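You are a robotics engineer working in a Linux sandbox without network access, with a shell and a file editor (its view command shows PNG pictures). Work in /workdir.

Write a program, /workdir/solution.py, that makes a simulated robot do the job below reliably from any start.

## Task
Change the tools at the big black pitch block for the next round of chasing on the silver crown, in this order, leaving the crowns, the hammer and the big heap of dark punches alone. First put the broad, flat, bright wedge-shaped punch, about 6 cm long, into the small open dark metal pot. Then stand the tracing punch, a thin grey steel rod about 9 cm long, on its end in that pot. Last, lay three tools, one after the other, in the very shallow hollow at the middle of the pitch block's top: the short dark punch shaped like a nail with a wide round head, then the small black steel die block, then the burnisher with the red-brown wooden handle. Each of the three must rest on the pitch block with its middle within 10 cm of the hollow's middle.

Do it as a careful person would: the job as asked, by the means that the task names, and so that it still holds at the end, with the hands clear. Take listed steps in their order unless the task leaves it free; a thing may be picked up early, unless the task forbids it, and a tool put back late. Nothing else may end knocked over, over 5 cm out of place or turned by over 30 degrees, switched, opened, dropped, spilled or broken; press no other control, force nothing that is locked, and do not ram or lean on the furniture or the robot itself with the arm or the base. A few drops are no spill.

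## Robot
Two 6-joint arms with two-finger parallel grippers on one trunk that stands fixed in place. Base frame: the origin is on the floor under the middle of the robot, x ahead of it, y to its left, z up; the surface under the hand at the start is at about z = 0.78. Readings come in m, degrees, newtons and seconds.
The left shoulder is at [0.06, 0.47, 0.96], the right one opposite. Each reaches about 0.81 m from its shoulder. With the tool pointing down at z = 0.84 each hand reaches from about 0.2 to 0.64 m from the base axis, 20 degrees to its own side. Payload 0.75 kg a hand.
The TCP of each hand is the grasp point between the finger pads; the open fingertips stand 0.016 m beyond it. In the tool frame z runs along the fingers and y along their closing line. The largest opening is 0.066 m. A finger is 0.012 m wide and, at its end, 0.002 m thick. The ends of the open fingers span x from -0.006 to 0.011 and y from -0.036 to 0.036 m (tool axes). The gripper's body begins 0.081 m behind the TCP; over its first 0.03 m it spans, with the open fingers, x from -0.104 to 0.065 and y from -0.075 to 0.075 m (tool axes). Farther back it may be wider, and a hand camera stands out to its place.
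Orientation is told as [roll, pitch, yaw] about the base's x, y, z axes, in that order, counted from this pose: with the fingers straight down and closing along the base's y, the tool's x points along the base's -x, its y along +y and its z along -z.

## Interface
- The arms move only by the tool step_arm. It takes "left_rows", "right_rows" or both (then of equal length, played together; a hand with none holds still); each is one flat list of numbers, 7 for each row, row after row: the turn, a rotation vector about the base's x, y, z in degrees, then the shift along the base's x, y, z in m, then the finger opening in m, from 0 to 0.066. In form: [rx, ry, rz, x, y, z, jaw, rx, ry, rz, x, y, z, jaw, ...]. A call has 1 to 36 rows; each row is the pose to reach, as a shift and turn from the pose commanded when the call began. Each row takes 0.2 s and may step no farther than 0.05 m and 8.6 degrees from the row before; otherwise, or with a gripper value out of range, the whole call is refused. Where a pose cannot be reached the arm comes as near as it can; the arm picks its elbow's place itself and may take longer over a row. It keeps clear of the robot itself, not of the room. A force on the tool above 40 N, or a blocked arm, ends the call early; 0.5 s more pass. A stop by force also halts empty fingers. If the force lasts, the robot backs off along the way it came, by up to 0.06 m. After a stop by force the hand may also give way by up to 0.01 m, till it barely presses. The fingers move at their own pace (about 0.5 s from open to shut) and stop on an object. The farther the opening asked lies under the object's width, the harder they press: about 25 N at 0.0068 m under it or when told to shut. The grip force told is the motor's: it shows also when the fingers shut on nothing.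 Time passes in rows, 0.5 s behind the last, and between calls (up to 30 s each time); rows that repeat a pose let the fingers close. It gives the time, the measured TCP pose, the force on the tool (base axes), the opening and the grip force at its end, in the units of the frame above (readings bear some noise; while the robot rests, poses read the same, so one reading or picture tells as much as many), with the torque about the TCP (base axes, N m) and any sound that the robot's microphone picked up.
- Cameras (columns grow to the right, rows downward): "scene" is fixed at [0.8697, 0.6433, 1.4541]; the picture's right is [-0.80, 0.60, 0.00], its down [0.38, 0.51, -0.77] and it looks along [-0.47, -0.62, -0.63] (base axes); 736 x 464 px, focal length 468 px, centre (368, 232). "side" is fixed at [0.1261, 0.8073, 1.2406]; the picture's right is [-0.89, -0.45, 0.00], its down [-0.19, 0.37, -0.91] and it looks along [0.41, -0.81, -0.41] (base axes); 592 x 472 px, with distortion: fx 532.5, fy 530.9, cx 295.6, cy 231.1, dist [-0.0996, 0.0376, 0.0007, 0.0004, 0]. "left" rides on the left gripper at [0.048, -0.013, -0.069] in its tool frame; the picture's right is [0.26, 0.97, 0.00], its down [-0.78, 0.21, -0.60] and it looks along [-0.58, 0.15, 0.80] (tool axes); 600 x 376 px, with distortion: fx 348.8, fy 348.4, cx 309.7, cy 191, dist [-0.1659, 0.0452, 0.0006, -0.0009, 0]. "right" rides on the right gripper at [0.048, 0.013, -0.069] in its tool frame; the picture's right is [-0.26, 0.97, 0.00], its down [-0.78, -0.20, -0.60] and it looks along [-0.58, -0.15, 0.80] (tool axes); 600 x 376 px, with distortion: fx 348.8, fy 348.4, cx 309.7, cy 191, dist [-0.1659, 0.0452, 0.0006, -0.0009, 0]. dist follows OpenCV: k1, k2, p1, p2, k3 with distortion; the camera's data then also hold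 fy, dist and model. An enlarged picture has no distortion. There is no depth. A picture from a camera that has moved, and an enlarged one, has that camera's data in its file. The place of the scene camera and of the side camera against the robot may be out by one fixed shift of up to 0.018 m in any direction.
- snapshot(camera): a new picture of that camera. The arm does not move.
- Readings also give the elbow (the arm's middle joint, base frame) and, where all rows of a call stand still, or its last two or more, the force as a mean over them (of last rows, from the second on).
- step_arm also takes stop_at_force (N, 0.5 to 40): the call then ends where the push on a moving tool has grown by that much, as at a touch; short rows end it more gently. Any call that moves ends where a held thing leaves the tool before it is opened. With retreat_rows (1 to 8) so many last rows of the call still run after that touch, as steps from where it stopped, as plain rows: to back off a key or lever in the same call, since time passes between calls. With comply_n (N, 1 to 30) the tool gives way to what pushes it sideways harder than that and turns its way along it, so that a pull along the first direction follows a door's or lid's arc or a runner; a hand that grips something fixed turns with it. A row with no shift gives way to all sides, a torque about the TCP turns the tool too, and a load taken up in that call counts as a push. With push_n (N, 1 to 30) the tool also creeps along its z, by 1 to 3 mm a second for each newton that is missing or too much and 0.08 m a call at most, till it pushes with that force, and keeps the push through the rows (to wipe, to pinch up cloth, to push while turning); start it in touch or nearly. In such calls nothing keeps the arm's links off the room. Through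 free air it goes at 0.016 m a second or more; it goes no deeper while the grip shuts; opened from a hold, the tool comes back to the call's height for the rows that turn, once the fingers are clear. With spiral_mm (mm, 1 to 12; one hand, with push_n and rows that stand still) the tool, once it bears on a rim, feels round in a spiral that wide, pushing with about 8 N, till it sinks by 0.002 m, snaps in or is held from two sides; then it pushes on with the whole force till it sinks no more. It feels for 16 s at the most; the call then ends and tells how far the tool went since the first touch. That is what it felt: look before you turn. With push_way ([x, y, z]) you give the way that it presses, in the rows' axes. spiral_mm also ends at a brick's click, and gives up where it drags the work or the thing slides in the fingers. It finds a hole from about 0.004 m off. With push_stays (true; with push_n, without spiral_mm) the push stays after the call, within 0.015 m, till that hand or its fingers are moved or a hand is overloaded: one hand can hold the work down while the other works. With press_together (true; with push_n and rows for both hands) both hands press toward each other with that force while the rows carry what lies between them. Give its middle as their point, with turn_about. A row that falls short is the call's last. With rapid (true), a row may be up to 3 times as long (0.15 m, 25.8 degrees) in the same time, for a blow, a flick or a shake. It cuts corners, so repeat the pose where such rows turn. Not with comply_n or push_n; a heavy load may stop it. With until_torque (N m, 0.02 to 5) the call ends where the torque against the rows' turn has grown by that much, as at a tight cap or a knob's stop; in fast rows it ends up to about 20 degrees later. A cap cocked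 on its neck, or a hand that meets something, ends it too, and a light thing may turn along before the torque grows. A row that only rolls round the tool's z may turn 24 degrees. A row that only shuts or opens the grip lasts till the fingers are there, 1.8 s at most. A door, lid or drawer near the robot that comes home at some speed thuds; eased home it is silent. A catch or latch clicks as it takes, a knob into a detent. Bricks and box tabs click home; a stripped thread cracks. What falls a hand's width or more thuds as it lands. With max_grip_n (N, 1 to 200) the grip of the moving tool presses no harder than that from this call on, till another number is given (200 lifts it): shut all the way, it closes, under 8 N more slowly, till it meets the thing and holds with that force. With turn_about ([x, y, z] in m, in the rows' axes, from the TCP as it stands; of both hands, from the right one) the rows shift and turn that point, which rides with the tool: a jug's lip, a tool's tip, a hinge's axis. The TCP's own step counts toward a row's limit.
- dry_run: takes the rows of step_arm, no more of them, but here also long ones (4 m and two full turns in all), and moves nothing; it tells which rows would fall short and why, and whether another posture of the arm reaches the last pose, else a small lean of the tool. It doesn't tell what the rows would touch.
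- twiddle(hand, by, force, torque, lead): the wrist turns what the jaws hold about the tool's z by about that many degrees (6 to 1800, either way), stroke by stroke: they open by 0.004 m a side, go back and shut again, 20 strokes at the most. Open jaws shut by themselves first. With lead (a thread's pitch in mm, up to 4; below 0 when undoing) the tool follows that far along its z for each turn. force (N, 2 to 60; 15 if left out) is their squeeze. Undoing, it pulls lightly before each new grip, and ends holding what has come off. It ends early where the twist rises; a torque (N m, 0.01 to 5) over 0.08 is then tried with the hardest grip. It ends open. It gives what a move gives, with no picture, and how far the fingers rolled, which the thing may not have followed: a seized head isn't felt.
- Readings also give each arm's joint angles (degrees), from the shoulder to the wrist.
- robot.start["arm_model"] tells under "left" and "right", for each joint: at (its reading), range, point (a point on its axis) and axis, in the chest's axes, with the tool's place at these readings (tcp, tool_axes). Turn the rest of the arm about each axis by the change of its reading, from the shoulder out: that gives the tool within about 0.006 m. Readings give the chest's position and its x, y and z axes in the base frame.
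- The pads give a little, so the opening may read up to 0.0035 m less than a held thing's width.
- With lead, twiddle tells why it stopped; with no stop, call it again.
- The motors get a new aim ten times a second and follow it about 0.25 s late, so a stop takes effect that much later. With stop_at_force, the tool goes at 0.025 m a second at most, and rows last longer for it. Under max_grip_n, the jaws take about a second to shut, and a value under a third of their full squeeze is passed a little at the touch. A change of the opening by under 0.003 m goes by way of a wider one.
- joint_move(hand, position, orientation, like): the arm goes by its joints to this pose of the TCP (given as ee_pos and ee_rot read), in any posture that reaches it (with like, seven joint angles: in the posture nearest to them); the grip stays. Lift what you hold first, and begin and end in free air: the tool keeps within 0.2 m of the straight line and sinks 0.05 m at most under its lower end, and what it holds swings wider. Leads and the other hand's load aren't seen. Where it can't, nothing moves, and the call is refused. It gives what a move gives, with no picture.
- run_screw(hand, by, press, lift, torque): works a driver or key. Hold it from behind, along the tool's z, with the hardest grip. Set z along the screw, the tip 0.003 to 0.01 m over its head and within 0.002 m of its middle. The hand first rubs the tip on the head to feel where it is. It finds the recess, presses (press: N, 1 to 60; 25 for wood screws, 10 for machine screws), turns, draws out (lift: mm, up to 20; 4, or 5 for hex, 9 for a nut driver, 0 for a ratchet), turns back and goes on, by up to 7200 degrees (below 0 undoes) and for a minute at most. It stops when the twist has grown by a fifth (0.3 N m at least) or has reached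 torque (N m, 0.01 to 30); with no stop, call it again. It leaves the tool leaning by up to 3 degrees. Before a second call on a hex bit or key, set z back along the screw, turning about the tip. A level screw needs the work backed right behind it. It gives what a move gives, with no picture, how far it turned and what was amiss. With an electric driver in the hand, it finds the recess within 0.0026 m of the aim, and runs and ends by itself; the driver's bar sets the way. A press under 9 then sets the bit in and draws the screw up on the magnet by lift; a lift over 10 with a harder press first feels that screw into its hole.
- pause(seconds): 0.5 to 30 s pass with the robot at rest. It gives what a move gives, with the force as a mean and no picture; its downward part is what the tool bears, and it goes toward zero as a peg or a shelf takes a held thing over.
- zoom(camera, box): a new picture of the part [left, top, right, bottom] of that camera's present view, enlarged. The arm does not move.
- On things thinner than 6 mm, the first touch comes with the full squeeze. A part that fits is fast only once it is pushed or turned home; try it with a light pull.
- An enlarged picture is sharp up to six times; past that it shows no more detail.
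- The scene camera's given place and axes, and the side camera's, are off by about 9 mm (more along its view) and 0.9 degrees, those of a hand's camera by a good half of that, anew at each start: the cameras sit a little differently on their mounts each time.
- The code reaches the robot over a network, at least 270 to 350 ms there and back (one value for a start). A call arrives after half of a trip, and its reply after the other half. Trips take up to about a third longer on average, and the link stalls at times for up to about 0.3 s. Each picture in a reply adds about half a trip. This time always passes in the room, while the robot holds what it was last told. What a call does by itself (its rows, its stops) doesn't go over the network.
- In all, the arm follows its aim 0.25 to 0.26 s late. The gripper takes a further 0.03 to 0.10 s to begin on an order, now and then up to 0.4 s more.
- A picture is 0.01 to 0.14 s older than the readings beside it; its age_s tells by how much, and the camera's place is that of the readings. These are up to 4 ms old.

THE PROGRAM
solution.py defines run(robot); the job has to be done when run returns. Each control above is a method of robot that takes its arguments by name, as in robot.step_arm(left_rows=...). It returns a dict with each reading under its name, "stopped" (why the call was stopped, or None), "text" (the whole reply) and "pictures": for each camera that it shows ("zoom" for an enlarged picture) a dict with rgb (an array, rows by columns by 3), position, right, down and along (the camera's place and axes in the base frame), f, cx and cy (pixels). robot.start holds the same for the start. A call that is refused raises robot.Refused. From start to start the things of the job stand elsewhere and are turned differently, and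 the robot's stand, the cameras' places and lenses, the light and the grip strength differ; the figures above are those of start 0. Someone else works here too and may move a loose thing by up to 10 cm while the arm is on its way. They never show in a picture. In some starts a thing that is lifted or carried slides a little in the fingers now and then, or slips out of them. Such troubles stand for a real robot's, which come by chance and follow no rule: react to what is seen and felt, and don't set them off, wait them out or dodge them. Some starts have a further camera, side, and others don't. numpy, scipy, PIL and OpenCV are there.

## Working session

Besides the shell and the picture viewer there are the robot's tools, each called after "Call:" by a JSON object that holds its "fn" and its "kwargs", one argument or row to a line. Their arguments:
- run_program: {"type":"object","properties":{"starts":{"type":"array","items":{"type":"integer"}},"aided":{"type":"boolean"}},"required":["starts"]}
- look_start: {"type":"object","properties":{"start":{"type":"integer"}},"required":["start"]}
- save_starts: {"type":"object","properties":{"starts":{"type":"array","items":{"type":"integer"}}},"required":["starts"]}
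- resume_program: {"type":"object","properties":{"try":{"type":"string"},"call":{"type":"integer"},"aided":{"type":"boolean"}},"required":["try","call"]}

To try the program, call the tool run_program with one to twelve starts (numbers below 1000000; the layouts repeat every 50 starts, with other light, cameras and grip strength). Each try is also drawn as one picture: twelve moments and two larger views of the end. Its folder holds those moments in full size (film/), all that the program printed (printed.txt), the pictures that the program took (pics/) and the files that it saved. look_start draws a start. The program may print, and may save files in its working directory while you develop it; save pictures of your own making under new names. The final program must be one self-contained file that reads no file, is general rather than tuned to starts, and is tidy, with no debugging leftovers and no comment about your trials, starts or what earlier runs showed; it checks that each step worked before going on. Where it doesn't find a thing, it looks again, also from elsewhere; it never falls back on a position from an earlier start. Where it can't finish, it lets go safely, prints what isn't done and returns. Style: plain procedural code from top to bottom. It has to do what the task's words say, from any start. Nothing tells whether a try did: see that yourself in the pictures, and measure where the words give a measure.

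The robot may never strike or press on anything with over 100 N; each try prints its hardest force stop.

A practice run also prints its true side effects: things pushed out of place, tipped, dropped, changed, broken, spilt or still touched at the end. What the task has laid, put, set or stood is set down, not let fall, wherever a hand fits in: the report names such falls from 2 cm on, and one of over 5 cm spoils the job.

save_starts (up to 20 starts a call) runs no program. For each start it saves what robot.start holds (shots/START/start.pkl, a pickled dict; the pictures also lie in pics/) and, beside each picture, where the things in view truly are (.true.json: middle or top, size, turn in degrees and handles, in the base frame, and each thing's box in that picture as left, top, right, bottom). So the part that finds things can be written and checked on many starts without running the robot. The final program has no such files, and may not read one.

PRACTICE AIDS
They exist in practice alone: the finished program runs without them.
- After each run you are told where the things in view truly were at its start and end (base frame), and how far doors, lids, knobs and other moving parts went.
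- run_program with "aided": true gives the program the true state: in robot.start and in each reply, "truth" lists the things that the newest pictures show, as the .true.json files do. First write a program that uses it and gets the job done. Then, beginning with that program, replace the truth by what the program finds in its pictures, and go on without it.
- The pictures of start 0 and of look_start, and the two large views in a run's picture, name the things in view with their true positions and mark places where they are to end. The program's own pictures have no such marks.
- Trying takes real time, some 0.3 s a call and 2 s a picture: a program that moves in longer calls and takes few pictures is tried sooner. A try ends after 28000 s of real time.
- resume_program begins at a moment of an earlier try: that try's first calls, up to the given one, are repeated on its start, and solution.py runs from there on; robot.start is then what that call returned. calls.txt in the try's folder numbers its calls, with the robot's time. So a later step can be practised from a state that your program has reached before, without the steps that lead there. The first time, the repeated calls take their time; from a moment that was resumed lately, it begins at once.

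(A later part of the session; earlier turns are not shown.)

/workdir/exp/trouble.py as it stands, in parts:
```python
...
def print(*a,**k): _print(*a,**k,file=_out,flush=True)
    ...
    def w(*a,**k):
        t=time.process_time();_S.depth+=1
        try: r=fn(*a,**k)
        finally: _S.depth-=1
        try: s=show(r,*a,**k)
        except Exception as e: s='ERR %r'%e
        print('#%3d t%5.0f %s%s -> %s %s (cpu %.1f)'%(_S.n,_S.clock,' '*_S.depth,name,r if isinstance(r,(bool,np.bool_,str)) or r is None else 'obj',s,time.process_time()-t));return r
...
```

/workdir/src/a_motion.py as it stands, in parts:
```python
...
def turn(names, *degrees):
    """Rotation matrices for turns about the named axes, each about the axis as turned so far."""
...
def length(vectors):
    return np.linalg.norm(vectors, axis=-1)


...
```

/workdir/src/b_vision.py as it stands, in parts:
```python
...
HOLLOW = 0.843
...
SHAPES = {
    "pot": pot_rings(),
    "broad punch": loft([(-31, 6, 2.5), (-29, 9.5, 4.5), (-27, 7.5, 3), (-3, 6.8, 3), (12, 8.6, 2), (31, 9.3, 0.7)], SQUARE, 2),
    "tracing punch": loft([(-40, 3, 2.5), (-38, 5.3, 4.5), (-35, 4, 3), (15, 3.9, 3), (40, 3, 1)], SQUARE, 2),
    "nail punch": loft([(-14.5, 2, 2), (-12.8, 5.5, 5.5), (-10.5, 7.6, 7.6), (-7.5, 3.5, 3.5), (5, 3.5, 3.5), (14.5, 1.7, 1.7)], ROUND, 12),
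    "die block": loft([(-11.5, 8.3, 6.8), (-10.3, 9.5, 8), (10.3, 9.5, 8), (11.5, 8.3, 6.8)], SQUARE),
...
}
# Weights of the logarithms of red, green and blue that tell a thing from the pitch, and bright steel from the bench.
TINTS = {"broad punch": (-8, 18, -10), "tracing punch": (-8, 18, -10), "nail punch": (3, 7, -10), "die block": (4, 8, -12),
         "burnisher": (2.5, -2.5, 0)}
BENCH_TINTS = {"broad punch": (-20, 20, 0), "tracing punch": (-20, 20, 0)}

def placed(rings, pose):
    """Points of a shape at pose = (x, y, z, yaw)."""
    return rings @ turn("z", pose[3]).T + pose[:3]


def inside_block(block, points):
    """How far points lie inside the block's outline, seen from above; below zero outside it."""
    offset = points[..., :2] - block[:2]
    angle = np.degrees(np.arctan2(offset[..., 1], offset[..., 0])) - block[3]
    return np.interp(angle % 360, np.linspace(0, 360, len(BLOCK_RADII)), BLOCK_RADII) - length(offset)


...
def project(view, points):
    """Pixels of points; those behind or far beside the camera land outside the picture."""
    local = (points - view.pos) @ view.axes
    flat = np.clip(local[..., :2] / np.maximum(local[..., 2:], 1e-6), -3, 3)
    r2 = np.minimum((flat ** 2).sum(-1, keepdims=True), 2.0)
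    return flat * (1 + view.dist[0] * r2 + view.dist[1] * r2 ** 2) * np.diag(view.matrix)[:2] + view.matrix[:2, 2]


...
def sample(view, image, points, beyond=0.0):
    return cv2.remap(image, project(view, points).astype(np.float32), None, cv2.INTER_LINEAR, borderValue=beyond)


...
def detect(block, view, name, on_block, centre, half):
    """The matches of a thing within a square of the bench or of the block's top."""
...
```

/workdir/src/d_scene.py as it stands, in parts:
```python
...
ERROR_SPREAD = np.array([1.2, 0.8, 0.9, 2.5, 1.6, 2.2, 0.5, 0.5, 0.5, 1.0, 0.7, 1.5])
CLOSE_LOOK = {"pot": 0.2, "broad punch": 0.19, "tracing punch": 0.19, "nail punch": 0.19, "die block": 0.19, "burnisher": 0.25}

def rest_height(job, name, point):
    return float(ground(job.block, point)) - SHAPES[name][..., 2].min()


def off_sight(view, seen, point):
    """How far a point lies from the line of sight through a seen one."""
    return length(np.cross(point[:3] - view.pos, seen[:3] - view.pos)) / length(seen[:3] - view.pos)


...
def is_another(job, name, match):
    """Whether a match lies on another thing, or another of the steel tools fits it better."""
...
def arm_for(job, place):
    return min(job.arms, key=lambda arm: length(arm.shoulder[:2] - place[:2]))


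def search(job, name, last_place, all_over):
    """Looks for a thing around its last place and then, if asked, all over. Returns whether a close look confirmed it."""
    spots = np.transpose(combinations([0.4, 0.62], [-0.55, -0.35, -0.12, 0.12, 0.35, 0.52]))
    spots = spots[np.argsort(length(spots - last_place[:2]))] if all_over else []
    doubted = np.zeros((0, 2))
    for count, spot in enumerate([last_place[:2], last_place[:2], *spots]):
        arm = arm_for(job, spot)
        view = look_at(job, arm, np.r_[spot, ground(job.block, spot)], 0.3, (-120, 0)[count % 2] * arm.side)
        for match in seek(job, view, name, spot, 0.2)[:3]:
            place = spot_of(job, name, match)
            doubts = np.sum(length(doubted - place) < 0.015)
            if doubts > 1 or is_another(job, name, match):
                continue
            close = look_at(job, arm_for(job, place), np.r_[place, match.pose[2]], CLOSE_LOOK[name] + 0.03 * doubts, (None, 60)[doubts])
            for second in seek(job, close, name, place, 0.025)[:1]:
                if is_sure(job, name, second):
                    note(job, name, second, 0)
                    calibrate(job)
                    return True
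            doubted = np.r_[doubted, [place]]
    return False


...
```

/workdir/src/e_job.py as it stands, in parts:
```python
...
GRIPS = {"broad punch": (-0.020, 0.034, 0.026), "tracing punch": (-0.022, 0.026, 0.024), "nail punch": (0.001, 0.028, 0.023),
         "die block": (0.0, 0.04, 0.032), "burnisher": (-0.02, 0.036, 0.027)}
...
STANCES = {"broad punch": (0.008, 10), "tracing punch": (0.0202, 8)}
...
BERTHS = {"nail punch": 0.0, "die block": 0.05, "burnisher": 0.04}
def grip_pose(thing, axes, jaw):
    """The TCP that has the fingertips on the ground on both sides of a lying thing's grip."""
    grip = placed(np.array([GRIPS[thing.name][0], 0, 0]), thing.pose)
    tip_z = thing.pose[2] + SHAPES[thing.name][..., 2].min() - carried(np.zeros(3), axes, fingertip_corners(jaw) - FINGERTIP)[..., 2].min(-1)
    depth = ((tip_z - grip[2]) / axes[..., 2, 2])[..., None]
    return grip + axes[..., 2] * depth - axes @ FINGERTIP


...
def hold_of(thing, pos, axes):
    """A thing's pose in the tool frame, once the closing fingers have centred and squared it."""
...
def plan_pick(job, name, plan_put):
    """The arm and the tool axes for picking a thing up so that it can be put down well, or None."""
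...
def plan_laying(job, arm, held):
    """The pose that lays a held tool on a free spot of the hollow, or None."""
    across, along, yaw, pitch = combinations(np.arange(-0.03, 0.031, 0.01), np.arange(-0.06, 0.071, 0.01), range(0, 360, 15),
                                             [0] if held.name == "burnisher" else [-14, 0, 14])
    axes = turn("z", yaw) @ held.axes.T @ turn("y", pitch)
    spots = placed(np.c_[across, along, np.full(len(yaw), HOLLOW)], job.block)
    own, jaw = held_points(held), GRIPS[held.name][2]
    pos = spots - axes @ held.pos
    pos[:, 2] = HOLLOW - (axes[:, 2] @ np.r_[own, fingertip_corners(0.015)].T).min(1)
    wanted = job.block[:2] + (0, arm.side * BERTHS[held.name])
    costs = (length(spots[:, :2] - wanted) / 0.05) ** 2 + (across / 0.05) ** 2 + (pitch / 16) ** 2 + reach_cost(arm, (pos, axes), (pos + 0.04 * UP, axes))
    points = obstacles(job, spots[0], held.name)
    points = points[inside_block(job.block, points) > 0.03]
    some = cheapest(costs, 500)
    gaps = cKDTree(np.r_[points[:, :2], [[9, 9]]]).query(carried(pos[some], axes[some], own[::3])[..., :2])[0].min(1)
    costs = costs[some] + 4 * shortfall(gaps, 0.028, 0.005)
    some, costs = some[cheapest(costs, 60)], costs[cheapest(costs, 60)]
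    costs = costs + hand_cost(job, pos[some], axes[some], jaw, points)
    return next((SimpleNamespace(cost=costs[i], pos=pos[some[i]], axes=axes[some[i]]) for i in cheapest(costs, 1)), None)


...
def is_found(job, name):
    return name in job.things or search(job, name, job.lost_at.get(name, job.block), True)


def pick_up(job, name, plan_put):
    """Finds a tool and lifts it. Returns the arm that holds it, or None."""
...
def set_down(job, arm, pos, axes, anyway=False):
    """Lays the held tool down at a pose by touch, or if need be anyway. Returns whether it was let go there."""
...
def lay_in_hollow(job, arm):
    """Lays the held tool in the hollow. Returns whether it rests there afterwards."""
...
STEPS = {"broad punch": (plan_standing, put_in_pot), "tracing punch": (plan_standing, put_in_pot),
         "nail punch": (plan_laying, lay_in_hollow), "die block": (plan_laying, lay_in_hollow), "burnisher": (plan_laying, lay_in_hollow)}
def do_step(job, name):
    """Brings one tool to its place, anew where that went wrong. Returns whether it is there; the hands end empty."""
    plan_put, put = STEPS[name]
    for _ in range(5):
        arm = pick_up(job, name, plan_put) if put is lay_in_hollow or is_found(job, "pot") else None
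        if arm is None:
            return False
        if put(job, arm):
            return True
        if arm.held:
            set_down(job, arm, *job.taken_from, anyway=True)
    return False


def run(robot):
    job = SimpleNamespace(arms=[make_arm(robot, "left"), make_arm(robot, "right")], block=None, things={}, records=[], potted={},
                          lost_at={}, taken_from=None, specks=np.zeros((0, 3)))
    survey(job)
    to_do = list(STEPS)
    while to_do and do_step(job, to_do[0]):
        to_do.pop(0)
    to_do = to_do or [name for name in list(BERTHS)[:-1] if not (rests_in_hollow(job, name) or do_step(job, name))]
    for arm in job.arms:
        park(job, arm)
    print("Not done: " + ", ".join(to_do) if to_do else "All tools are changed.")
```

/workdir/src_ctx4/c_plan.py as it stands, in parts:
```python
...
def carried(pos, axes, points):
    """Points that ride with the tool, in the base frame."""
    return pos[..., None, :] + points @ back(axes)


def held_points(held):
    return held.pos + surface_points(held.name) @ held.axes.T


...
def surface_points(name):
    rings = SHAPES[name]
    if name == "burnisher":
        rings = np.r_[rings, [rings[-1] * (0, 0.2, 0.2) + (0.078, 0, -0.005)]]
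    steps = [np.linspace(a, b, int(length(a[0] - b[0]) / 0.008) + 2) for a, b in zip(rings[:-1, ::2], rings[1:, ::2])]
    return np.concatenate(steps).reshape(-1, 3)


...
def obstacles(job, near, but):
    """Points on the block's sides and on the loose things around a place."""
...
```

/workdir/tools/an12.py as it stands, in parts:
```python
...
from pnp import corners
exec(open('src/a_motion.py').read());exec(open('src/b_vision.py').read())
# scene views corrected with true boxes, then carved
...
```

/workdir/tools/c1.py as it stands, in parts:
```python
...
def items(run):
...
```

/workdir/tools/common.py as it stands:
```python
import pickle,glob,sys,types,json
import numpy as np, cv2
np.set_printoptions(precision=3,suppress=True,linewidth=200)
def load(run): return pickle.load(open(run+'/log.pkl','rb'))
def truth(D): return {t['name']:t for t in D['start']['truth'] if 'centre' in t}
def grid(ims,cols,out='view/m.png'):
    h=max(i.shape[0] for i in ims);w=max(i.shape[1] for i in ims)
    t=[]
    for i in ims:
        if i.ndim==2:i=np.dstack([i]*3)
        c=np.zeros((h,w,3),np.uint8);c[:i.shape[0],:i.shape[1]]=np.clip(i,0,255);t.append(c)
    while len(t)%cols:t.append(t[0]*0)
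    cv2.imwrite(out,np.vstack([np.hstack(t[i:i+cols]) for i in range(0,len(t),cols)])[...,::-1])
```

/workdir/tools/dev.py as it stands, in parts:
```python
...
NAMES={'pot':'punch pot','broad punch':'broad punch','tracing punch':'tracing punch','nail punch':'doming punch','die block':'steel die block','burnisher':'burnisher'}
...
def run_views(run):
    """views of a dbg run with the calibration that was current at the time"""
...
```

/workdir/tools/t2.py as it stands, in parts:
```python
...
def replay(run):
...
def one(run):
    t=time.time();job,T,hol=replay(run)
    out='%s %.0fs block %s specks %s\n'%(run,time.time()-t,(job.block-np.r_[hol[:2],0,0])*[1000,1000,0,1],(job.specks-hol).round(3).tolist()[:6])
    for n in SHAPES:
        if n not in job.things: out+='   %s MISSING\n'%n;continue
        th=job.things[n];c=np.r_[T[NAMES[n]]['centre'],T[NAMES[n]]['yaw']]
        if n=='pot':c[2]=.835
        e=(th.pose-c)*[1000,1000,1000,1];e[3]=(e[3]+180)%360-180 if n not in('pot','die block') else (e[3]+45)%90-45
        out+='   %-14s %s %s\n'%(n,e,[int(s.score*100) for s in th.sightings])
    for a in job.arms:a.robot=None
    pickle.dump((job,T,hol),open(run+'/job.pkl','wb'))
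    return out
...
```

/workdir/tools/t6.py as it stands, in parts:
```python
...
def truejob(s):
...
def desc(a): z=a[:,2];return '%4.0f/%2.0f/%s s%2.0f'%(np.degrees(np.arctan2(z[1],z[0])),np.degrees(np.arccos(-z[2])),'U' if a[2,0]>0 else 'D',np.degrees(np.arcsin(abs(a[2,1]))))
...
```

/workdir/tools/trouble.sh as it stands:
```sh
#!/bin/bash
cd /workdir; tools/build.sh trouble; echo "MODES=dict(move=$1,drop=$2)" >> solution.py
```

```bash
cd /workdir && python - <<'E'
p='src/e_job.py';s=open(p).read()
s=s.replace('''[0] if held.name == "burnisher" else [-14, 0, 14])''','''[-14, 0, 14] if held.name in ("nail punch", "die block") else [0])''')
s=s.replace('''    wanted = job.block[:2] + (0, arm.side * BERTHS[held.name])
''','''    wanted = job.block[:2] + (0, arm.side * BERTHS.get(held.name, 0))
''')
s=s.replace('''    points = obstacles(job, spots[0], held.name)
''','''    if held.name in STANCES:
        outward = job.block[:3] - arm_for(job, job.things["pot"].pose).shoulder * (1, 1, 0)
        costs += 8 * (1 - turn("z", yaw)[:, :, 0] @ outward / length(outward))
    points = obstacles(job, spots[0], held.name)
''')
s=s.replace('''    """The pose that lays a held tool on a free spot of the hollow, or None."""''','''    """The pose that lays a held tool on a free spot of the hollow, a punch for the pot with its head toward the arm, or None."""''')
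old=s[s.index('    plan_put, put = STEPS[name]'):s.index('def run(')]
new='''    plan_put, put = STEPS[name]
    for _ in range(5):
        if name in STANCES and not is_found(job, "pot"):
            return False
        arm = pick_up(job, name, plan_put)
        if arm and put(job, arm):
            return True
        if not arm and name in STANCES and name in job.things:
            # A punch that lies so that no grip can stand it up is first laid where there is room.
            arm = pick_up(job, name, plan_laying)
            if arm:
                lay_in_hollow(job, arm)
        if not arm:
            return False
        if arm.held:
            set_down(job, arm, *job.taken_from, anyway=True)
    return False


'''
s=s.replace(old,new);open(p,'w').write(s)
E
cat tools/t6.py
```

```text
exec(open('tools/dev.py').read())
np.set_printoptions(precision=0)
def truejob(s):
    d=pickle.load(open(f'shots/{s}/start.pkl','rb'));rb=Fake(d)
    T={t['name']:t for f in glob.glob(f'shots/{s}/pics/*.true.json') for t in json.load(open(f))['things'] if 'centre' in t}
    hol=[t for t in json.load(open(f'shots/{s}/pics/000_scene.true.json'))['things'] if t['name']=='pitch block hollow'][0]['top']
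    job=SimpleNamespace(arms=[make_arm(rb,'left'),make_arm(rb,'right')],block=np.r_[hol[:2],0,0],things={},records=[],potted={},lost_at={})
    job.specks=np.array(hol)+[[-.011,.033+d,0] for d in(-.006,0,.006)]
    for n in SHAPES:
        t=T[NAMES[n]];job.things[n]=SimpleNamespace(name=n,pose=np.r_[t['centre'],t['yaw']])
    job.things['pot'].pose[2]=.835
    return job
def desc(a): z=a[:,2];return '%4.0f/%2.0f/%s s%2.0f'%(np.degrees(np.arctan2(z[1],z[0])),np.degrees(np.arccos(-z[2])),'U' if a[2,0]>0 else 'D',np.degrees(np.arcsin(abs(a[2,1]))))
def dry(job,verbose=True):
    out=[]
    for name,(pp,_) in STEPS.items():
        t=time.time();p=plan_pick(job,name,pp);t=time.time()-t
        if not p: out.append('%s NONE'%name[:4]);job.things.pop(name);continue
        th=job.things.pop(name);pos=grip_pose(th,p.axes,GRIPS[name][1]);h=hold_of(th,pos,p.axes);put=pp(job,p.arm,h)
        s='%s %s %.1f+%.1f %s>%s'%(name[:4],p.arm.name[0],p.cost-put.cost,put.cost,desc(p.axes),desc(put.axes))
        if pp is plan_standing: job.potted[name]=SimpleNamespace(way=put.way,points=carried(put.pos,put.axes,held_points(h))-job.things['pot'].pose[:3]);s+=' w%d'%put.way
        else:
            m=put.pos+put.axes@h.pos;w=put.axes@h.axes[:,0];job.things[name]=SimpleNamespace(name=name,pose=np.r_[m,np.degrees(np.arctan2(w[1],w[0]))]);s+=str((m-job.block[:3])[:2]*1000)
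        out.append(s+(' %.0fs'%t if t>3 else ''))
    return out
if __name__=='__main__':
    for s in map(int,sys.argv[1:]): print(s,' | '.join(dry(truejob(s))))
```

```bash
cd /workdir && cat > tools/t8.py <<'E'
exec(open('tools/t6.py').read().split("if __name__")[0])
def moved(job,name,rng):
    th=job.things[name];was=inside_block(job.block,th.pose[:3])>0
    for _ in range(500):
        p=th.pose.copy();p[:3]+=rng.uniform(.03,.1)*turn('z',rng.uniform(0,360))[:,0];p[3]+=rng.uniform(-40,40)
        pts=placed(surface_points(name),p);ins=inside_block(job.block,pts)
        if (ins.min()<.05 if was else ins.max()>-.01) or pts[:,0].min()<job.block[0]-.275: continue
        if name!='burnisher' and pts[:,1].max()>job.block[1]+.49: continue
        o=np.concatenate([placed(surface_points(n),t.pose) for n,t in job.things.items() if n!=name])
        if cKDTree(o[:,:2]).query(pts[:,:2])[0].min()<.015 or (name!='pot' and length(p[:2]-job.things['pot'].pose[:2])<.05): continue
        if was: p[2]=rest_height(job,name,p[:3])
        th.pose=p;return
def one(a):
    s,name,k=a;job=truejob(s);moved(job,name,np.random.default_rng(s*100+k*7+len(name)));pose=job.things[name].pose.copy();out=[]
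    for n,(pp,_) in STEPS.items():
        p=plan_pick(job,n,pp)
        if not p and n in STANCES:
            q=plan_pick(job,n,plan_laying)
            if q:
                th=job.things[n];h=hold_of(th,grip_pose(th,q.axes,GRIPS[n][1]),q.axes);put=plan_laying(job,q.arm,h);w=put.axes@h.axes[:,0]
                th.pose=np.r_[put.pos+put.axes@h.pos,np.degrees(np.arctan2(w[1],w[0]))];p=plan_pick(job,n,pp);out.append(n[:4]+' relaid')
        if not p: out.append(n[:4]+' NONE');job.things.pop(n);continue
        if p.cost>8: out.append('%s %.0f'%(n[:4],p.cost))
        th=job.things.pop(n);pos=grip_pose(th,p.axes,GRIPS[n][1]);h=hold_of(th,pos,p.axes);put=pp(job,p.arm,h)
        if pp is plan_standing: job.potted[n]=SimpleNamespace(way=put.way,points=carried(put.pos,put.axes,held_points(h))-job.things['pot'].pose[:3])
        else:
            m=put.pos+put.axes@h.pos;w=put.axes@h.axes[:,0];job.things[n]=SimpleNamespace(name=n,pose=np.r_[m,np.degrees(np.arctan2(w[1],w[0]))])
    return '%d %s %s: %s'%(s,name,pose*[1000,1000,1000,1],out) if out else None
import multiprocessing as mp
jobs=[(s,n,k) for s in range(20) for n in SHAPES for k in range(2)]
with mp.Pool(2) as P:
    for o in P.imap(one,jobs):
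        if o: print(o,flush=True)
print(len(jobs))
E
export OMP_NUM_THREADS=1; time timeout 570 python tools/t8.py
```

```text
3 tracing punch [ 413. -173.  855. -114.]: ['trac 10']
9 tracing punch [ 519.  -53.  855. -126.]: ['trac relaid', 'trac NONE']
16 tracing punch [ 511. -138.  855. -117.]: ['trac relaid']
17 tracing punch [ 482.  -66.  855. -126.]: ['trac 11']
240
real	3m42.039s
user	7m11.911s
sys	0m3.080s
```

```bash
cd /workdir && cat > /tmp/t9.py <<'E'
exec(open('tools/t6.py').read().split("if __name__")[0])
job=truejob(9);print(job.block*1000,job.things['pot'].pose*1000);n='tracing punch';job.things.pop('broad punch');th=job.things[n];th.pose=np.array([.519,-.053,.855,-126])
for i in range(3):
    p=plan_pick(job,n,plan_standing);print(th.pose*[1000,1000,1000,1],p and p.cost)
    if p: break
    q=plan_pick(job,n,plan_laying);h=hold_of(th,grip_pose(th,q.axes,GRIPS[n][1]),q.axes);put=plan_laying(job,q.arm,h);w=put.axes@h.axes[:,0]
    th.pose=np.r_[put.pos+put.axes@h.pos,np.degrees(np.arctan2(w[1],w[0]))];print(q.arm.name,q.cost,desc(q.axes),desc(put.axes))
for yaw in range(-120,1,15):
    th.pose=np.r_[job.block[:2]+(0.01,-.02),HOLLOW+.0045,yaw];p=plan_pick(job,n,plan_standing);print(yaw,p and (round(p.cost,1),desc(p.axes)))
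E
python /tmp/t9.py
```

```text
[605. -28.   0.   0.] [   737.    381.    835. 176000.]
[ 519.  -53.  855. -126.] None
right 6.280608636735649   54/42/D s 0   90/42/D s 0
[575. -88. 847. -90.] None
right 6.833070345383955   90/42/D s 0   90/42/D s 0
[575. -88. 847. -90.] None
right 6.833070345383969   90/42/D s 0   90/42/D s 0
-120 None
-105 None
-90 None
-75 None
-60 (np.float64(4.4), ' -60/48/D s 0')
-45 (np.float64(3.7), ' -45/48/D s 0')
-30 (np.float64(3.9), ' -30/48/D s 0')
-15 None
0 None
```

```bash
cd /workdir && sed -i 's/costs += 8 \* (1 - turn("z", yaw)/costs += 40 * (1 - turn("z", yaw)/' src/e_job.py && python /tmp/t9.py | head -6 && tools/trouble.sh None "(0.1,1)"
```

```text
[605. -28.   0.   0.] [   737.    381.    835. 176000.]
[ 519.  -53.  855. -126.] None
right 16.690423257010046   54/42/D s 0   90/42/D s 0
[575. -88. 847. -90.] None
right 17.24288496565835   90/42/D s 0   90/42/D s 0
[575. -88. 847. -90.] None
1304 solution.py
```

Call:
{"fn": "run_program", "kwargs": {
  "starts": [214,215,217],
  "aided": true
}}

```text
start 214: the program ran to its end; ended at 258 s after 94 calls; force stops 0; side effects: none; picture: runs/033_start214/film.png
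truly, at the start (base frame, m): broad punch middle [0.48, 0.08, 0.854], turned -90.0 degrees; punch pot middle [0.643, 0.359, 0.807], turned -130.0 degrees; tracing punch middle [0.44, -0.04, 0.854], turned -90.0 degrees; punch pot top [0.643, 0.359, 0.784], turned -130.0 degrees; doming punch middle [0.523, 0.342, 0.785], turned -125.0 degrees; pitch block hollow top [0.555, 0.022, 0.842], turned 90.0 degrees; steel die block middle [0.419, 0.389, 0.788], turned 77.0 degrees; burnisher middle [0.559, -0.472, 0.788], turned -38.0 degrees; pitch block middle [0.518, 0.023, 0.819], turned 90.0 degrees; scale tare button middle [0.594, 0.535, 0.799], slid to -0.0 (shut 0.0, open 0.002)
truly, at the end (base frame, m): broad punch middle [0.588, 0.255, 0.812], turned -57.0 degrees; punch pot middle [0.643, 0.359, 0.807], turned -130.0 degrees; tracing punch middle [0.44, -0.04, 0.854], turned -90.0 degrees; punch pot top [0.643, 0.359, 0.784], turned -130.0 degrees; doming punch middle [0.523, 0.342, 0.785], turned -125.0 degrees; pitch block hollow top [0.555, 0.022, 0.842], turned 90.0 degrees; steel die block middle [0.419, 0.389, 0.788], turned 77.0 degrees; burnisher middle [0.559, -0.472, 0.788], turned -38.0 degrees; scale tare button middle [0.594, 0.535, 0.799], slid to -0.0 (shut 0.0, open 0.002); scale middle [0.68, 0.59, 0.789], turned -90.0 degrees
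truly, parts that move: scale tare button slides from 0 (shut) to 2 (open) mm: -0 at the start, -0 to -0 on the way, -0 at the end

start 215: the program ran to its end; ended at 649 s after 321 calls; force stops 2, the hardest at 40 N; side effects: steel die block was dropped, not set down; steel die block was let fall 9 cm into its place; picture: runs/033_start215/film.png
truly, at the start (base frame, m): broad punch middle [0.48, 0.13, 0.854], turned -90.0 degrees; punch pot middle [0.73, 0.426, 0.807], turned 95.0 degrees; tracing punch middle [0.44, 0.01, 0.854], turned -90.0 degrees; punch pot top [0.73, 0.426, 0.784], turned 95.0 degrees; doming punch middle [0.538, 0.384, 0.785], turned 167.0 degrees; pitch block hollow top [0.555, 0.072, 0.842], turned 90.0 degrees; steel die block middle [0.339, 0.42, 0.788], turned -145.0 degrees; burnisher middle [0.513, -0.463, 0.788], turned -90.0 degrees; pitch block middle [0.518, 0.073, 0.819], turned 90.0 degrees; silver offcut middle [0.544, 0.105, 0.843], turned 90.0 degrees; scale tare button middle [0.594, 0.585, 0.799], slid to -0.0 (shut 0.0, open 0.002); middle left upper drawer middle [0.477, -0.125, 0.637], slid to 0.0 (shut 0.0, open 0.34)
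truly, at the end (base frame, m): broad punch middle [0.748, 0.42, 0.815], turned 156.0 degrees; punch pot middle [0.728, 0.428, 0.807], turned 95.0 degrees; tracing punch middle [0.711, 0.444, 0.823], turned -38.0 degrees; punch pot top [0.728, 0.428, 0.784], turned 95.0 degrees; doming punch middle [0.552, 0.062, 0.847], turned 149.0 degrees; pitch block hollow top [0.555, 0.072, 0.842], turned 90.0 degrees; steel die block middle [0.348, 0.4, 0.791], turned 145.0 degrees; burnisher middle [0.513, -0.463, 0.788], turned -90.0 degrees; scale tare button middle [0.594, 0.585, 0.799], slid to -0.0 (shut 0.0, open 0.002); silver offcut middle [0.544, 0.105, 0.843], turned 90.0 degrees
truly, parts that move: scale tare button slides from 0 (shut) to 2 (open) mm: -0 at the start, -0 to -0 on the way, -0 at the end; middle left upper drawer slides from 0 (shut) to 340 (open) mm: 0 at the start, 0 to 0 on the way, 0 at the end; far left upper drawer slides from 0 (shut) to 340 (open) mm: 0 at the start, 0 to 0 on the way, 0 at the end

start 217: the program ran to its end; ended at 674 s after 358 calls; force stops 0; side effects: none; picture: runs/033_start217/film.png
truly, at the start (base frame, m): broad punch middle [0.48, 0.03, 0.854], turned -90.0 degrees; punch pot middle [0.507, 0.374, 0.807], turned -8.0 degrees; tracing punch middle [0.44, -0.09, 0.854], turned -90.0 degrees; punch pot top [0.507, 0.374, 0.784], turned -8.0 degrees; doming punch middle [0.427, 0.301, 0.785], turned -92.0 degrees; pitch block hollow top [0.555, -0.028, 0.842], turned 90.0 degrees; steel die block middle [0.359, 0.306, 0.788], turned 150.0 degrees; burnisher middle [0.645, -0.38, 0.788], turned -65.0 degrees; pitch block middle [0.518, -0.027, 0.819], turned 90.0 degrees
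truly, at the end (base frame, m): broad punch middle [0.514, 0.364, 0.812], turned 131.0 degrees; punch pot middle [0.507, 0.374, 0.807], turned -8.0 degrees; tracing punch middle [0.507, 0.398, 0.824], turned -91.0 degrees; punch pot top [0.507, 0.374, 0.784], turned -8.0 degrees; doming punch middle [0.521, 0.038, 0.85], turned 152.0 degrees; pitch block hollow top [0.555, -0.028, 0.842], turned 90.0 degrees; steel die block middle [0.577, 0.036, 0.851], turned -73.0 degrees; burnisher middle [0.559, -0.071, 0.859], turned 61.0 degrees; scale tare button middle [0.594, 0.485, 0.799], slid to -0.0 (shut 0.0, open 0.002); scale middle [0.68, 0.54, 0.789], turned -90.0 degrees
truly, parts that move: scale tare button slides from 0 (shut) to 2 (open) mm: -0 at the start, -0 to -0 on the way, -0 at the end; far left upper drawer slides from 0 (shut) to 340 (open) mm: 0 at the start, 0 to 0 on the way, 0 at the end; middle left upper drawer slides from 0 (shut) to 340 (open) mm: 0 at the start, 0 to 0 on the way, 0 at the end
```

```bash
cd /workdir && for s in 214 215 217; do echo == $s; grep -E 'SIM|False|STOP|stopped|Not|cannot|search|slipped|FINAL' runs/033_start$s/trace.txt | cut -c1-170; done; tail -32 runs/033_start215/trace.txt | grep -v INHAND| cut -c1-170 | head -24
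```

```text
== 214
   SIM drop broad punch [572.4 378.5 952.4]
The broad punch slipped out of the fingers.
# 64 t  157  carry -> False aim [572.6 436.1 963. ] miss [ -1.3 -57.2  -9.2] w 0.2 (cpu 0.0)
# 64 t  157 put_in_pot -> False  (cpu 0.0)
# 93 t  254 search -> False broad punch unknown (cpu 21.2)
Not done: broad punch, tracing punch, nail punch, die block, burnisher
FINAL pot | true [643. 359. 807.] y-130 t0 #94 ; broad | true [588. 255. 812.] y-57 t108 #94 ; traci | true [440. -40. 854.] y-90 t2 #94 ; nail  | true [523. 342. 785.] y
== 215
   SIM drop broad punch [497.5 171.2 908.7]
The broad punch slipped out of the fingers.
# 62 t  148  carry -> False aim [643.9 481.1 942.7] miss [-146.7 -309.5  -33.8] w 0.1 (cpu 0.0)
# 62 t  148 put_in_pot -> False  (cpu 0.0)
# 66 t  158 search -> True broad punch [504.1 146.3 854.8 -80.9] sc 0.81 | true [504. 146. 853.] y-80 t14 #66 (cpu 3.1)
   SIM drop tracing punch [630.1 344.7 963.9]
The tracing punch slipped out of the fingers.
#121 t  255  carry -> False aim [646.8 502.6 931.4] miss [ -16.4 -158.    32.7] w 0.0 (cpu 0.0)
#121 t  255 put_in_pot -> False  (cpu 0.0)
#125 t  262 search -> True tracing punch [652.6 300.6 783.5 154.2] sc 0.87 | true [652. 301. 783.] y154 t178 #125 (cpu 3.1)
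   STOP 133 stopped in row 6 (left hand): the force on the tool passed its limit at 40 N (the readings are from after the stop); the commanded pose is now the measured on
The left arm stopped: stopped in row 6 (left hand): the force on the tool passed its limit at 40 N (the readings are from after the stop); the commanded pose is now the m
#134 t  282  feel_down -> False aim [672.6 290.4 797.7] miss [-4.3  2.4  8.8] tilt 12 head -26 y.z 0.00 x.z -0.21 (cpu 0.0)
   STOP 136 stopped in row 4 (left hand): the force on the tool passed its limit at 40 N (the readings are from after the stop); the commanded pose is now the measured on
The left arm stopped: stopped in row 4 (left hand): the force on the tool passed its limit at 40 N (the readings are from after the stop); the commanded pose is now the m
#137 t  286 grasp -> False tracing punch w 25.5 (cpu 0.7)
   SIM drop nail punch [566.9 270.4 907.2]
The nail punch slipped out of the fingers.
#223 t  433  carry -> False aim [532.8  63.1 911.8] miss [ 34.7 206.6  -4.3] w 0.0 (cpu 0.0)
#223 t  433 lay_in_hollow -> False  (cpu 0.0)
#227 t  442 search -> True nail punch [ 599.7  430.2  785.3 -126.7] sc 0.87 | true [599. 430. 785.] y-126 t134 #227 (cpu 1.4)
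#231 t  450  lies_still -> False nail punch [ 599.7  430.2  785.3 -127.2] sc 0.87 0.85 | true [599. 430. 785.] y-126 t134 #231 (cpu 0.2)
#231 t  450 grasp -> False nail punch w 65.7 (cpu 0.2)
#235 t  460  lies_still -> False nail punch [ 599.3  429.9  785.3 -127.6] sc 0.87 0.85 0.73 | true [599. 430. 785.] y-126 t134 #235 (cpu 0.2)
   SIM drop die block [361.1 400.9 899.4]
The die block slipped out of the fingers.
#285 t  543  carry -> False aim [565.  141.5 912.2] miss [-202.6  257.6  -12.7] w 0.1 (cpu 0.0)
#285 t  543 lay_in_hollow -> False  (cpu 0.0)
#318 t  638 search -> True die block [ 816.7 -540.3  788.   108.8] sc 0.74 | true [348. 400. 791.] y145 t90 #318 (cpu 9.1)
Not done: die block, burnisher
FINAL pot | true [728. 428. 807.] y95 t0 #321 ; broad | true [748. 420. 815.] y156 t77 #321 ; traci | true [711. 444. 823.] y-38 t77 #321 ; nail  | true [552.  62. 847.] 
== 217
   SIM drop broad punch [517.1 147.3 916.5]
The broad punch slipped out of the fingers.
# 63 t  154  carry -> False aim [497.8 472.7 949.1] miss [  19.  -324.8  -32.5] w 0.2 (cpu 0.0)
# 63 t  154 put_in_pot -> False  (cpu 0.0)
# 67 t  163 search -> True broad punch [522.9 123.6 854.3 -66.8] sc 0.85 | true [521. 125. 851.] y-67 t3 #67 (cpu 3.6)
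   SIM drop tracing punch [454.6  -3.2 925.6]
The tracing punch slipped out of the fingers.
#125 t  262  carry -> False aim [505.2 291.1 965.3] miss [ -50.9 -294.3  -37.7] w 0.3 (cpu 0.0)
#125 t  262 put_in_pot -> False  (cpu 0.0)
#130 t  274 search -> True tracing punch [450.4 -28.6 854.2 -97.4] sc 0.89 | true [452. -27. 854.] y-97 t2 #130 (cpu 3.2)
#164 t  332  head_shows -> False  (cpu 0.5)
   SIM drop nail punch [504.6 186.4 902.4]
The nail punch slipped out of the fingers.
#185 t  373  carry -> False aim [552.4  38.4 913. ] miss [-48.1 148.1 -11.1] w 0.0 (cpu 0.0)
#185 t  373 lay_in_hollow -> False  (cpu 0.1)
#189 t  380 search -> True nail punch [551.1 240.4 785.3 -29.9] sc 0.82 | true [548. 244. 785.] y-28 t90 #189 (cpu 1.8)
   SIM drop die block [539.   69.  920.2]
The die block slipped out of the fingers.
#243 t  474  carry -> False aim [572.4  37.9 912.1] miss [-32.5  31.4   7.6] w 0.0 (cpu 0.0)
#243 t  474 lay_in_hollow -> False  (cpu 0.0)
#247 t  483 search -> True die block [674.3  63.6 851.1 148.9] sc 0.90 | true [674.  69. 848.] y-30 t176 #247 (cpu 1.5)
#251 t  491  lies_still -> False die block [674.6  63.6 850.3 148.7] sc 0.90 0.88 | true [674.  69. 848.] y-30 t176 #251 (cpu 0.2)
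#251 t  491 grasp -> False die block w 65.8 (cpu 0.2)
#255 t  503  lies_still -> False die block [674.7  63.8 849.2 150.1] sc 0.90 0.88 0.87 | true [674.  69. 848.] y-30 t176 #255 (cpu 0.0)
   SIM drop burnisher [ 596.4 -202.7  910.9]
The burnisher slipped out of the fingers.
#312 t  598  carry -> False aim [542.  -92.9 912.8] miss [  53.8 -108.5    0.4] w 0.0 (cpu 0.0)
#312 t  598 lay_in_hollow -> False  (cpu 0.1)
#316 t  606 search -> True burnisher [ 664.6 -315.   787.5   51.5] sc 0.91 | true [ 666. -311.  788.] y52 t135 #316 (cpu 2.1)
FINAL pot | true [507. 374. 807.] y-8 t0 #358 ; broad | true [514. 364. 812.] y131 t63 #358 ; traci | true [507. 398. 824.] y-91 t81 #358 ; nail  | true [521.  38. 850.] 
#231 t  450 plan_pick -> obj nail punch left cost 0.2 tilt 24 head 53 y.z 0.00 x.z -0.41 (cpu 0.1)
#233 t  455 see -> True nail punch [ 599.3  429.9  785.3 -127.6] sc 0.87 0.85 0.73 | true [599. 430. 785.] y-126 t134 #233 (cpu 0.4)
#233 t  455 plan_pick -> obj nail punch left cost 0.2 tilt 24 head 52 y.z 0.00 x.z -0.41 (cpu 0.1)
#235 t  460  lies_still -> False nail punch [ 599.3  429.9  785.3 -127.6] sc 0.87 0.85 0.73 | true [599. 430. 785.] y-126 t134 #235 (cpu 0.2)
#245 t  473  feel_down -> True aim [597.  426.9 797.7] miss [ 0.  -0.3  1.6] tilt 24 head 52 y.z 0.00 x.z -0.41 (cpu 0.0)
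#247 t  477 grasp -> True nail punch w 7.1 held [596.4 429.8 819.8] y-128 t-1 | true [596. 431. 821.] y-129 t135 #247 (cpu 0.3)
#248 t  482  carry -> True aim [550.8  63.3 912.3] miss [-0.5 -0.5 -1.9] w 7.1 held [553.8  60.8 896.4] y150 t0 | true [554.  62. 898.] y149 t134 #248 (cpu 0.0)
#262 t  498  feel_down -> True aim [550.8  63.3 862.3] miss [-1.1 -0.7 -1.4] tilt 24 head -30 y.z 0.00 x.z -0.41 held [553.3  60.7 846.8] y150 t-0 | true [553.  62. 848.]
#264 t  503  let_go -> None  (cpu 0.0)
#266 t  506  see -> True nail punch [552.1  61.5 848.8 149.3] sc 0.87 | true [552.  62. 847.] y149 t136 #266 (cpu 0.6)
#266 t  506 lay_in_hollow -> True  (cpu 0.8)
#266 t  506 plan_pick -> obj die block left cost 0.3 tilt 18 head 124 y.z 0.00 x.z -0.31 (cpu 1.0)
#268 t  512 see -> True die block [340.8 419.4 788.1 123.5] sc 0.83 0.81 0.86 | true [339. 420. 788.] y-145 t0 #268 (cpu 0.5)
#268 t  512 plan_pick -> obj die block left cost 0.3 tilt 18 head 123 y.z 0.00 x.z -0.31 (cpu 1.0)
#270 t  519  lies_still -> True die block [340.  418.4 787.7 124.6] sc 0.81 0.86 0.85 | true [339. 420. 788.] y-145 t0 #270 (cpu 0.5)
#279 t  531  feel_down -> True aim [340.3 418.  797.3] miss [0.2 0.1 1.7] tilt 18 head 123 y.z 0.00 x.z -0.31 (cpu 0.0)
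#281 t  535 grasp -> True die block w 21.3 held [338.4 418.2 824.3] y123 t-1 | true [338. 420. 824.] y-146 t1 #281 (cpu 0.6)
   SIM drop die block [361.1 400.9 899.4]
   SOUND 283 ['heard: thud']
The die block slipped out of the fingers.
#285 t  543  carry -> False aim [565.  141.5 912.2] miss [-202.6  257.6  -12.7] w 0.1 (cpu 0.0)
#285 t  543 lay_in_hollow -> False  (cpu 0.0)
#318 t  638 search -> True die block [ 816.7 -540.3  788.   108.8] sc 0.74 | true [348. 400. 791.] y145 t90 #318 (cpu 9.1)
#318 t  638 plan_pick -> None ERR AttributeError("'NoneType' object has no attribute 'arm'") (cpu 0.0)
```

```bash
cd /workdir && python - <<'E'
import sys;sys.path.insert(0,'tools')
from dev import *
ims=[]
V,block,D=run_views('033_start215');print([n for n in sorted(V) if n>280])
name='die block'
for n in [n for n in sorted(V) if n>283][:4]+sorted(V)[-3:-1]:
    v=V[n];c=np.array([.348,.4,.79]) if n<300 else np.array([.817,-.54,.79])
    print(n,[(np.round(m.pose,3).tolist(),round(m.score,2),round(m.seen,2),round(m.alone,2)) for m in detect(block,v,name,False,c,.025)])
    im=np.ascontiguousarray(np.clip(v.rgb,0,255).astype(np.uint8));cv2.putText(im,'%d'%(n),(3,20),0,.7,(255,0,0),2);ims.append(im)
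grid(ims,3)
E
```

```text
[287, 289, 291, 293, 295, 297, 299, 301, 303, 306, 308, 310, 312, 314, 316, 318, 320]
287 [([0.353, 0.397, 0.773, 52.185], np.float64(0.59), np.float64(1.0), 0.65)]
289 []
291 [([0.353, 0.398, 0.774, 135.119], np.float64(0.56), np.float64(1.0), 0.64)]
293 [([0.349, 0.397, 0.773, 28.94], np.float64(0.57), np.float64(1.0), 0.65)]
316 [([0.828, -0.546, 0.774, 106.783], np.float64(0.75), np.float64(1.0), 0.71), ([0.798, -0.574, 0.778, 99.265], np.float64(0.5), np.float64(1.0), 0.48)]
318 [([0.816, -0.541, 0.792, 109.39], np.float64(0.73), np.float64(1.0), 0.7), ([0.79, -0.571, 0.803, 261.011], np.float64(0.7), np.float64(1.0), 0.54)]
```

View /workdir/view/m.png

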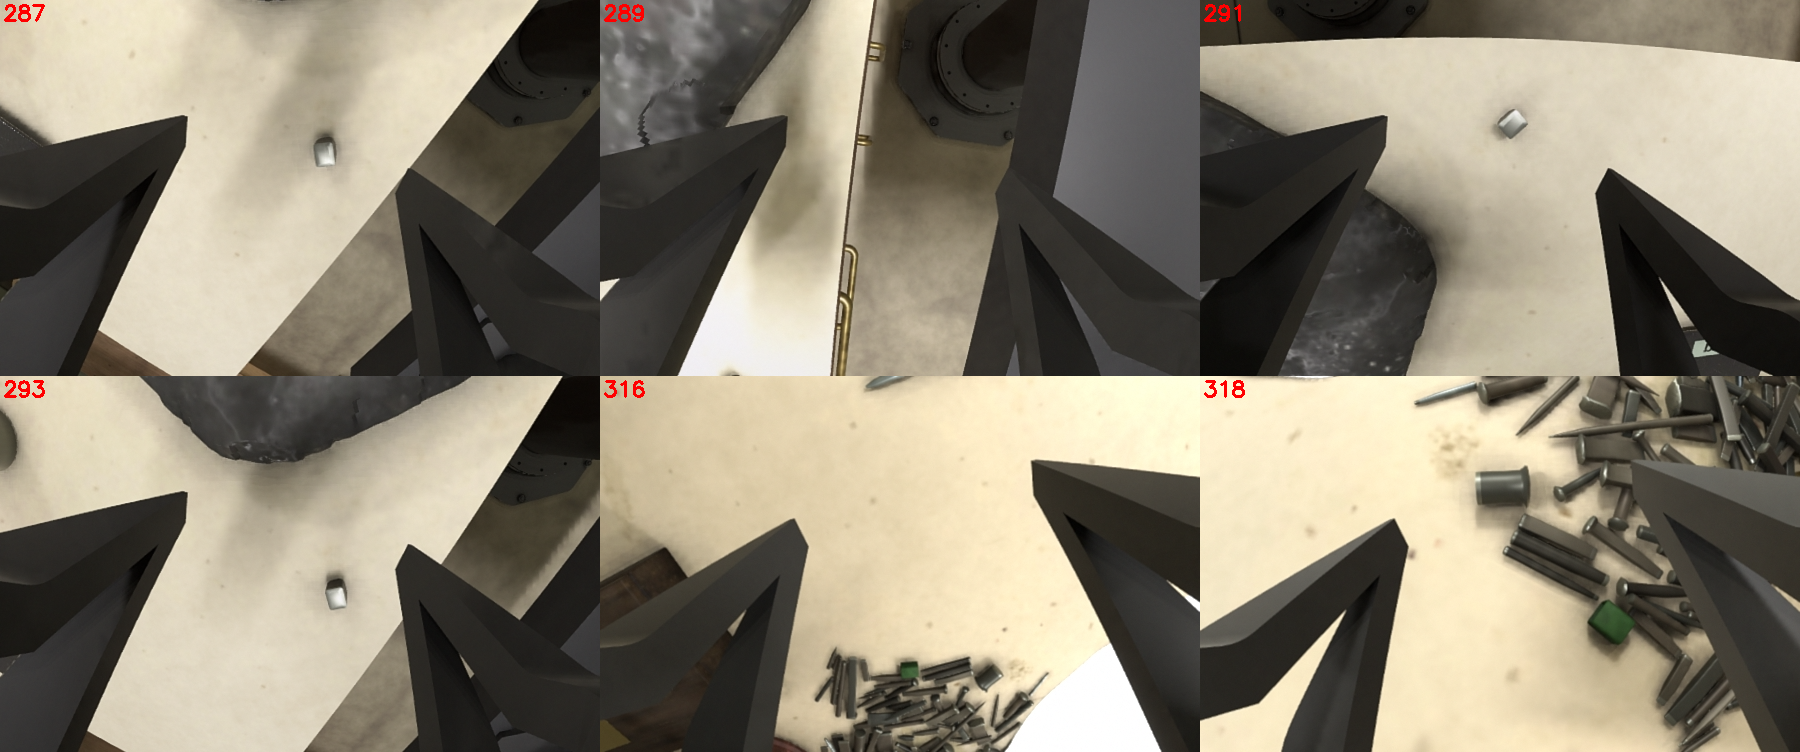

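```bash
cd /workdir && cat > tools/bench2.py <<'E'
import sys;sys.path.insert(0,'tools')
import dev,os
from dev import *
G=[]
for run in ['033_start215']+[r for r in sorted(os.listdir('runs')) if r[:3] in('021','018')]:
    V,block,D=run_views(run)
    for name in('die block','nail punch'):
      k=0
      for n,v in V.items():
        t=v.truth.get(NAMES[name])
        if not t or t['centre'][2]>.795 or n<43 or v.arm.held or (run[:3]=='033' and n<(283 if name[0]=='d' else 224)): continue
        c=np.array(t['centre']);px=project(v,c)
        if length(c-v.pos)>(.36 if run[:3]=='033' else .2) or not(160<px[0]<440 and 30<px[1]<340) or sample(v,v.clear,c[None,None])[0,0]<1: continue
        k+=1
        if k<=(3 if run[:3]=='033' else 2): v.arm=None;G.append((run,n,name,v,block,c))
def f(tint):
    out=''
    for nm in('die block','nail punch'):
        dev.BENCH_TINTS[nm]=tint
        R=[max([m.score for m in detect(b,v,name,False,c,.025) if off_sight(v,m.pose,c)<.015],default=0) for r,n,name,v,b,c in G if name==nm]
        out+='%s %s %s low %s med %.2f\n'%(tint,nm,np.round(R[:3],2),np.round(np.sort(R[3:])[:8],2),np.median(R))
    return out
import multiprocessing as mp;cv2.setNumThreads(1)
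with mp.Pool(2) as P:
    for o in P.imap(f,[(0,0,0),(-10,10,0),(-20,20,0),(-4,0,4),(-8,0,8),(-8,4,4)]): print(o,end='')
E
OMP_NUM_THREADS=1 timeout 570 python tools/bench2.py
```

```text
Traceback (most recent call last):
  File "/workdir/tools/bench2.py", line 11, in <module>
    if not t or t['centre'][2]>.795 or n<43 or v.arm.held or (run[:3]=='033' and n<(283 if name[0]=='d' else 224)): continue
                                               ^^^^^^^^^^
AttributeError: 'NoneType' object has no attribute 'held'
```

```bash
cd /workdir && sed -i 's/: v.arm=None;G.append/: G.append/' tools/bench2.py && OMP_NUM_THREADS=1 timeout 570 python tools/bench2.py
```

```text
(0, 0, 0) die block [0.59 0.56 0.57] low [0.72 0.74 0.79 0.79 0.8  0.81 0.81 0.81] med 0.84
(0, 0, 0) nail punch [0.86 0.85 0.64] low [0.63 0.66 0.73 0.73 0.75 0.76 0.76 0.76] med 0.82
(-10, 10, 0) die block [0.69 0.74 0.65] low [0.79 0.81 0.82 0.82 0.82 0.84 0.84 0.85] med 0.87
(-10, 10, 0) nail punch [0.54 0.   0.78] low [0.51 0.54 0.57 0.61 0.63 0.66 0.68 0.72] med 0.77
(-20, 20, 0) die block [0.79 0.81 0.77] low [0.78 0.78 0.79 0.82 0.83 0.83 0.83 0.83] med 0.86
(-20, 20, 0) nail punch [0.59 0.57 0.55] low [0.   0.47 0.49 0.49 0.5  0.51 0.51 0.52] med 0.57
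(-4, 0, 4) die block [0.69 0.74 0.7 ] low [0.81 0.82 0.83 0.84 0.84 0.85 0.86 0.86] med 0.87
(-4, 0, 4) nail punch [0.85 0.84 0.84] low [0.63 0.66 0.69 0.74 0.74 0.75 0.76 0.76] med 0.81
(-8, 0, 8) die block [0.83 0.84 0.81] low [0.69 0.74 0.74 0.75 0.76 0.76 0.77 0.79] med 0.84
(-8, 0, 8) nail punch [0.78 0.76 0.76] low [0.59 0.6  0.6  0.61 0.62 0.64 0.64 0.64] med 0.70
(-8, 4, 4) die block [0.77 0.79 0.77] low [0.81 0.83 0.83 0.84 0.84 0.84 0.85 0.85] med 0.87
(-8, 4, 4) nail punch [0.48 0.46 0.78] low [0.59 0.61 0.63 0.65 0.71 0.71 0.72 0.73] med 0.77
```

```bash
cd /workdir && sed -e "s/for nm in('die block','nail punch'):/for nm in('nail punch',):/" -e 's/\[(0,0,0),(-10,10,0).*(-8,4,4)\]/[(5,-5,0),(10,-10,0),(0,-5,5),(6,-10,4),(4,-12,8),(10,-20,10),(14,-20,6),(0,-10,10)]/' tools/bench2.py > /tmp/bench3.py && OMP_NUM_THREADS=1 timeout 570 python /tmp/bench3.py
```

```text
(5, -5, 0) nail punch [0.86 0.85 0.85] low [0.6  0.74 0.74 0.74 0.75 0.75 0.76 0.76] med 0.79
(10, -10, 0) nail punch [0.84 0.83 0.71] low [0.53 0.56 0.71 0.73 0.73 0.74 0.74 0.74] med 0.78
(0, -5, 5) nail punch [0.86 0.85 0.84] low [0.66 0.68 0.71 0.72 0.73 0.75 0.76 0.76] med 0.80
(6, -10, 4) nail punch [0.85 0.84 0.87] low [0.64 0.72 0.73 0.74 0.74 0.75 0.76 0.76] med 0.78
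(4, -12, 8) nail punch [0.82 0.82 0.87] low [0.61 0.67 0.68 0.69 0.71 0.72 0.72 0.73] med 0.77
(10, -20, 10) nail punch [0.78 0.78 0.87] low [0.57 0.63 0.67 0.68 0.69 0.69 0.71 0.71] med 0.77
(14, -20, 6) nail punch [0.79 0.78 0.87] low [0.6  0.63 0.64 0.66 0.69 0.7  0.73 0.74] med 0.78
(0, -10, 10) nail punch [0.81 0.8  0.84] low [0.63 0.63 0.65 0.65 0.65 0.66 0.68 0.69] med 0.74
```

```bash
cd /workdir && python - <<'E'
p='src/b_vision.py';s=open(p).read()
s=s.replace('''"tracing punch": (-20, 20, 0)}''','''"tracing punch": (-20, 20, 0), "die block": (-8, 4, 4)}''')
s=s.replace("and bright steel from the bench.","and grey steel from the bench.")
open(p,'w').write(s)
p='src/d_scene.py';s=open(p).read()
s=s.replace('''            if doubts > 1 or is_another(job, name, match):''','''            if doubts > 1 or length(place - last_place[:2]) > FARTHEST_STRAY or is_another(job, name, match):''')
s=s.replace('''CLOSE_LOOK = {''','''# A look-alike that lies farther than this from a thing's last place belongs to the heap or the other work.
FARTHEST_STRAY = 0.55
CLOSE_LOOK = {''')
open(p,'w').write(s)
E
sed -i 's/costs += 40 \* (1 - turn("z", yaw)/costs += 20 * (1 - turn("z", yaw)/' src/e_job.py
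cat > tools/t10.py <<'E'
exec(open('tools/t2.py').read().split("def one(")[0])
def one(run):
    job,T,hol=replay(run);out=run[-12:]+' '
    for n in SHAPES:
        if n not in job.things: out+=' %s MISSING'%n;continue
        th=job.things[n];e=length(th.pose[:2]-T[NAMES[n]]['centre'][:2])*1000
        out+=' %s %.0f%s(%d)'%(n[:4],e,'!!!' if e>12 else '',len(th.sightings))
    return out
import multiprocessing as mp;cv2.setNumThreads(1)
with mp.Pool(2) as p:
    for o in p.imap(one,sys.argv[1:]): print(o,flush=True)
E
OMP_NUM_THREADS=1 python tools/t10.py runs/018_* runs/021_* runs/027_* runs/029_* runs/030_* runs/031_* runs/032_* > /tmp/t10.out 2>&1; cat /tmp/t10.out
```

```text
Still running in the background as job /tmp/bash_jobs.1000/82b67757f2ff (pid 9185).
```

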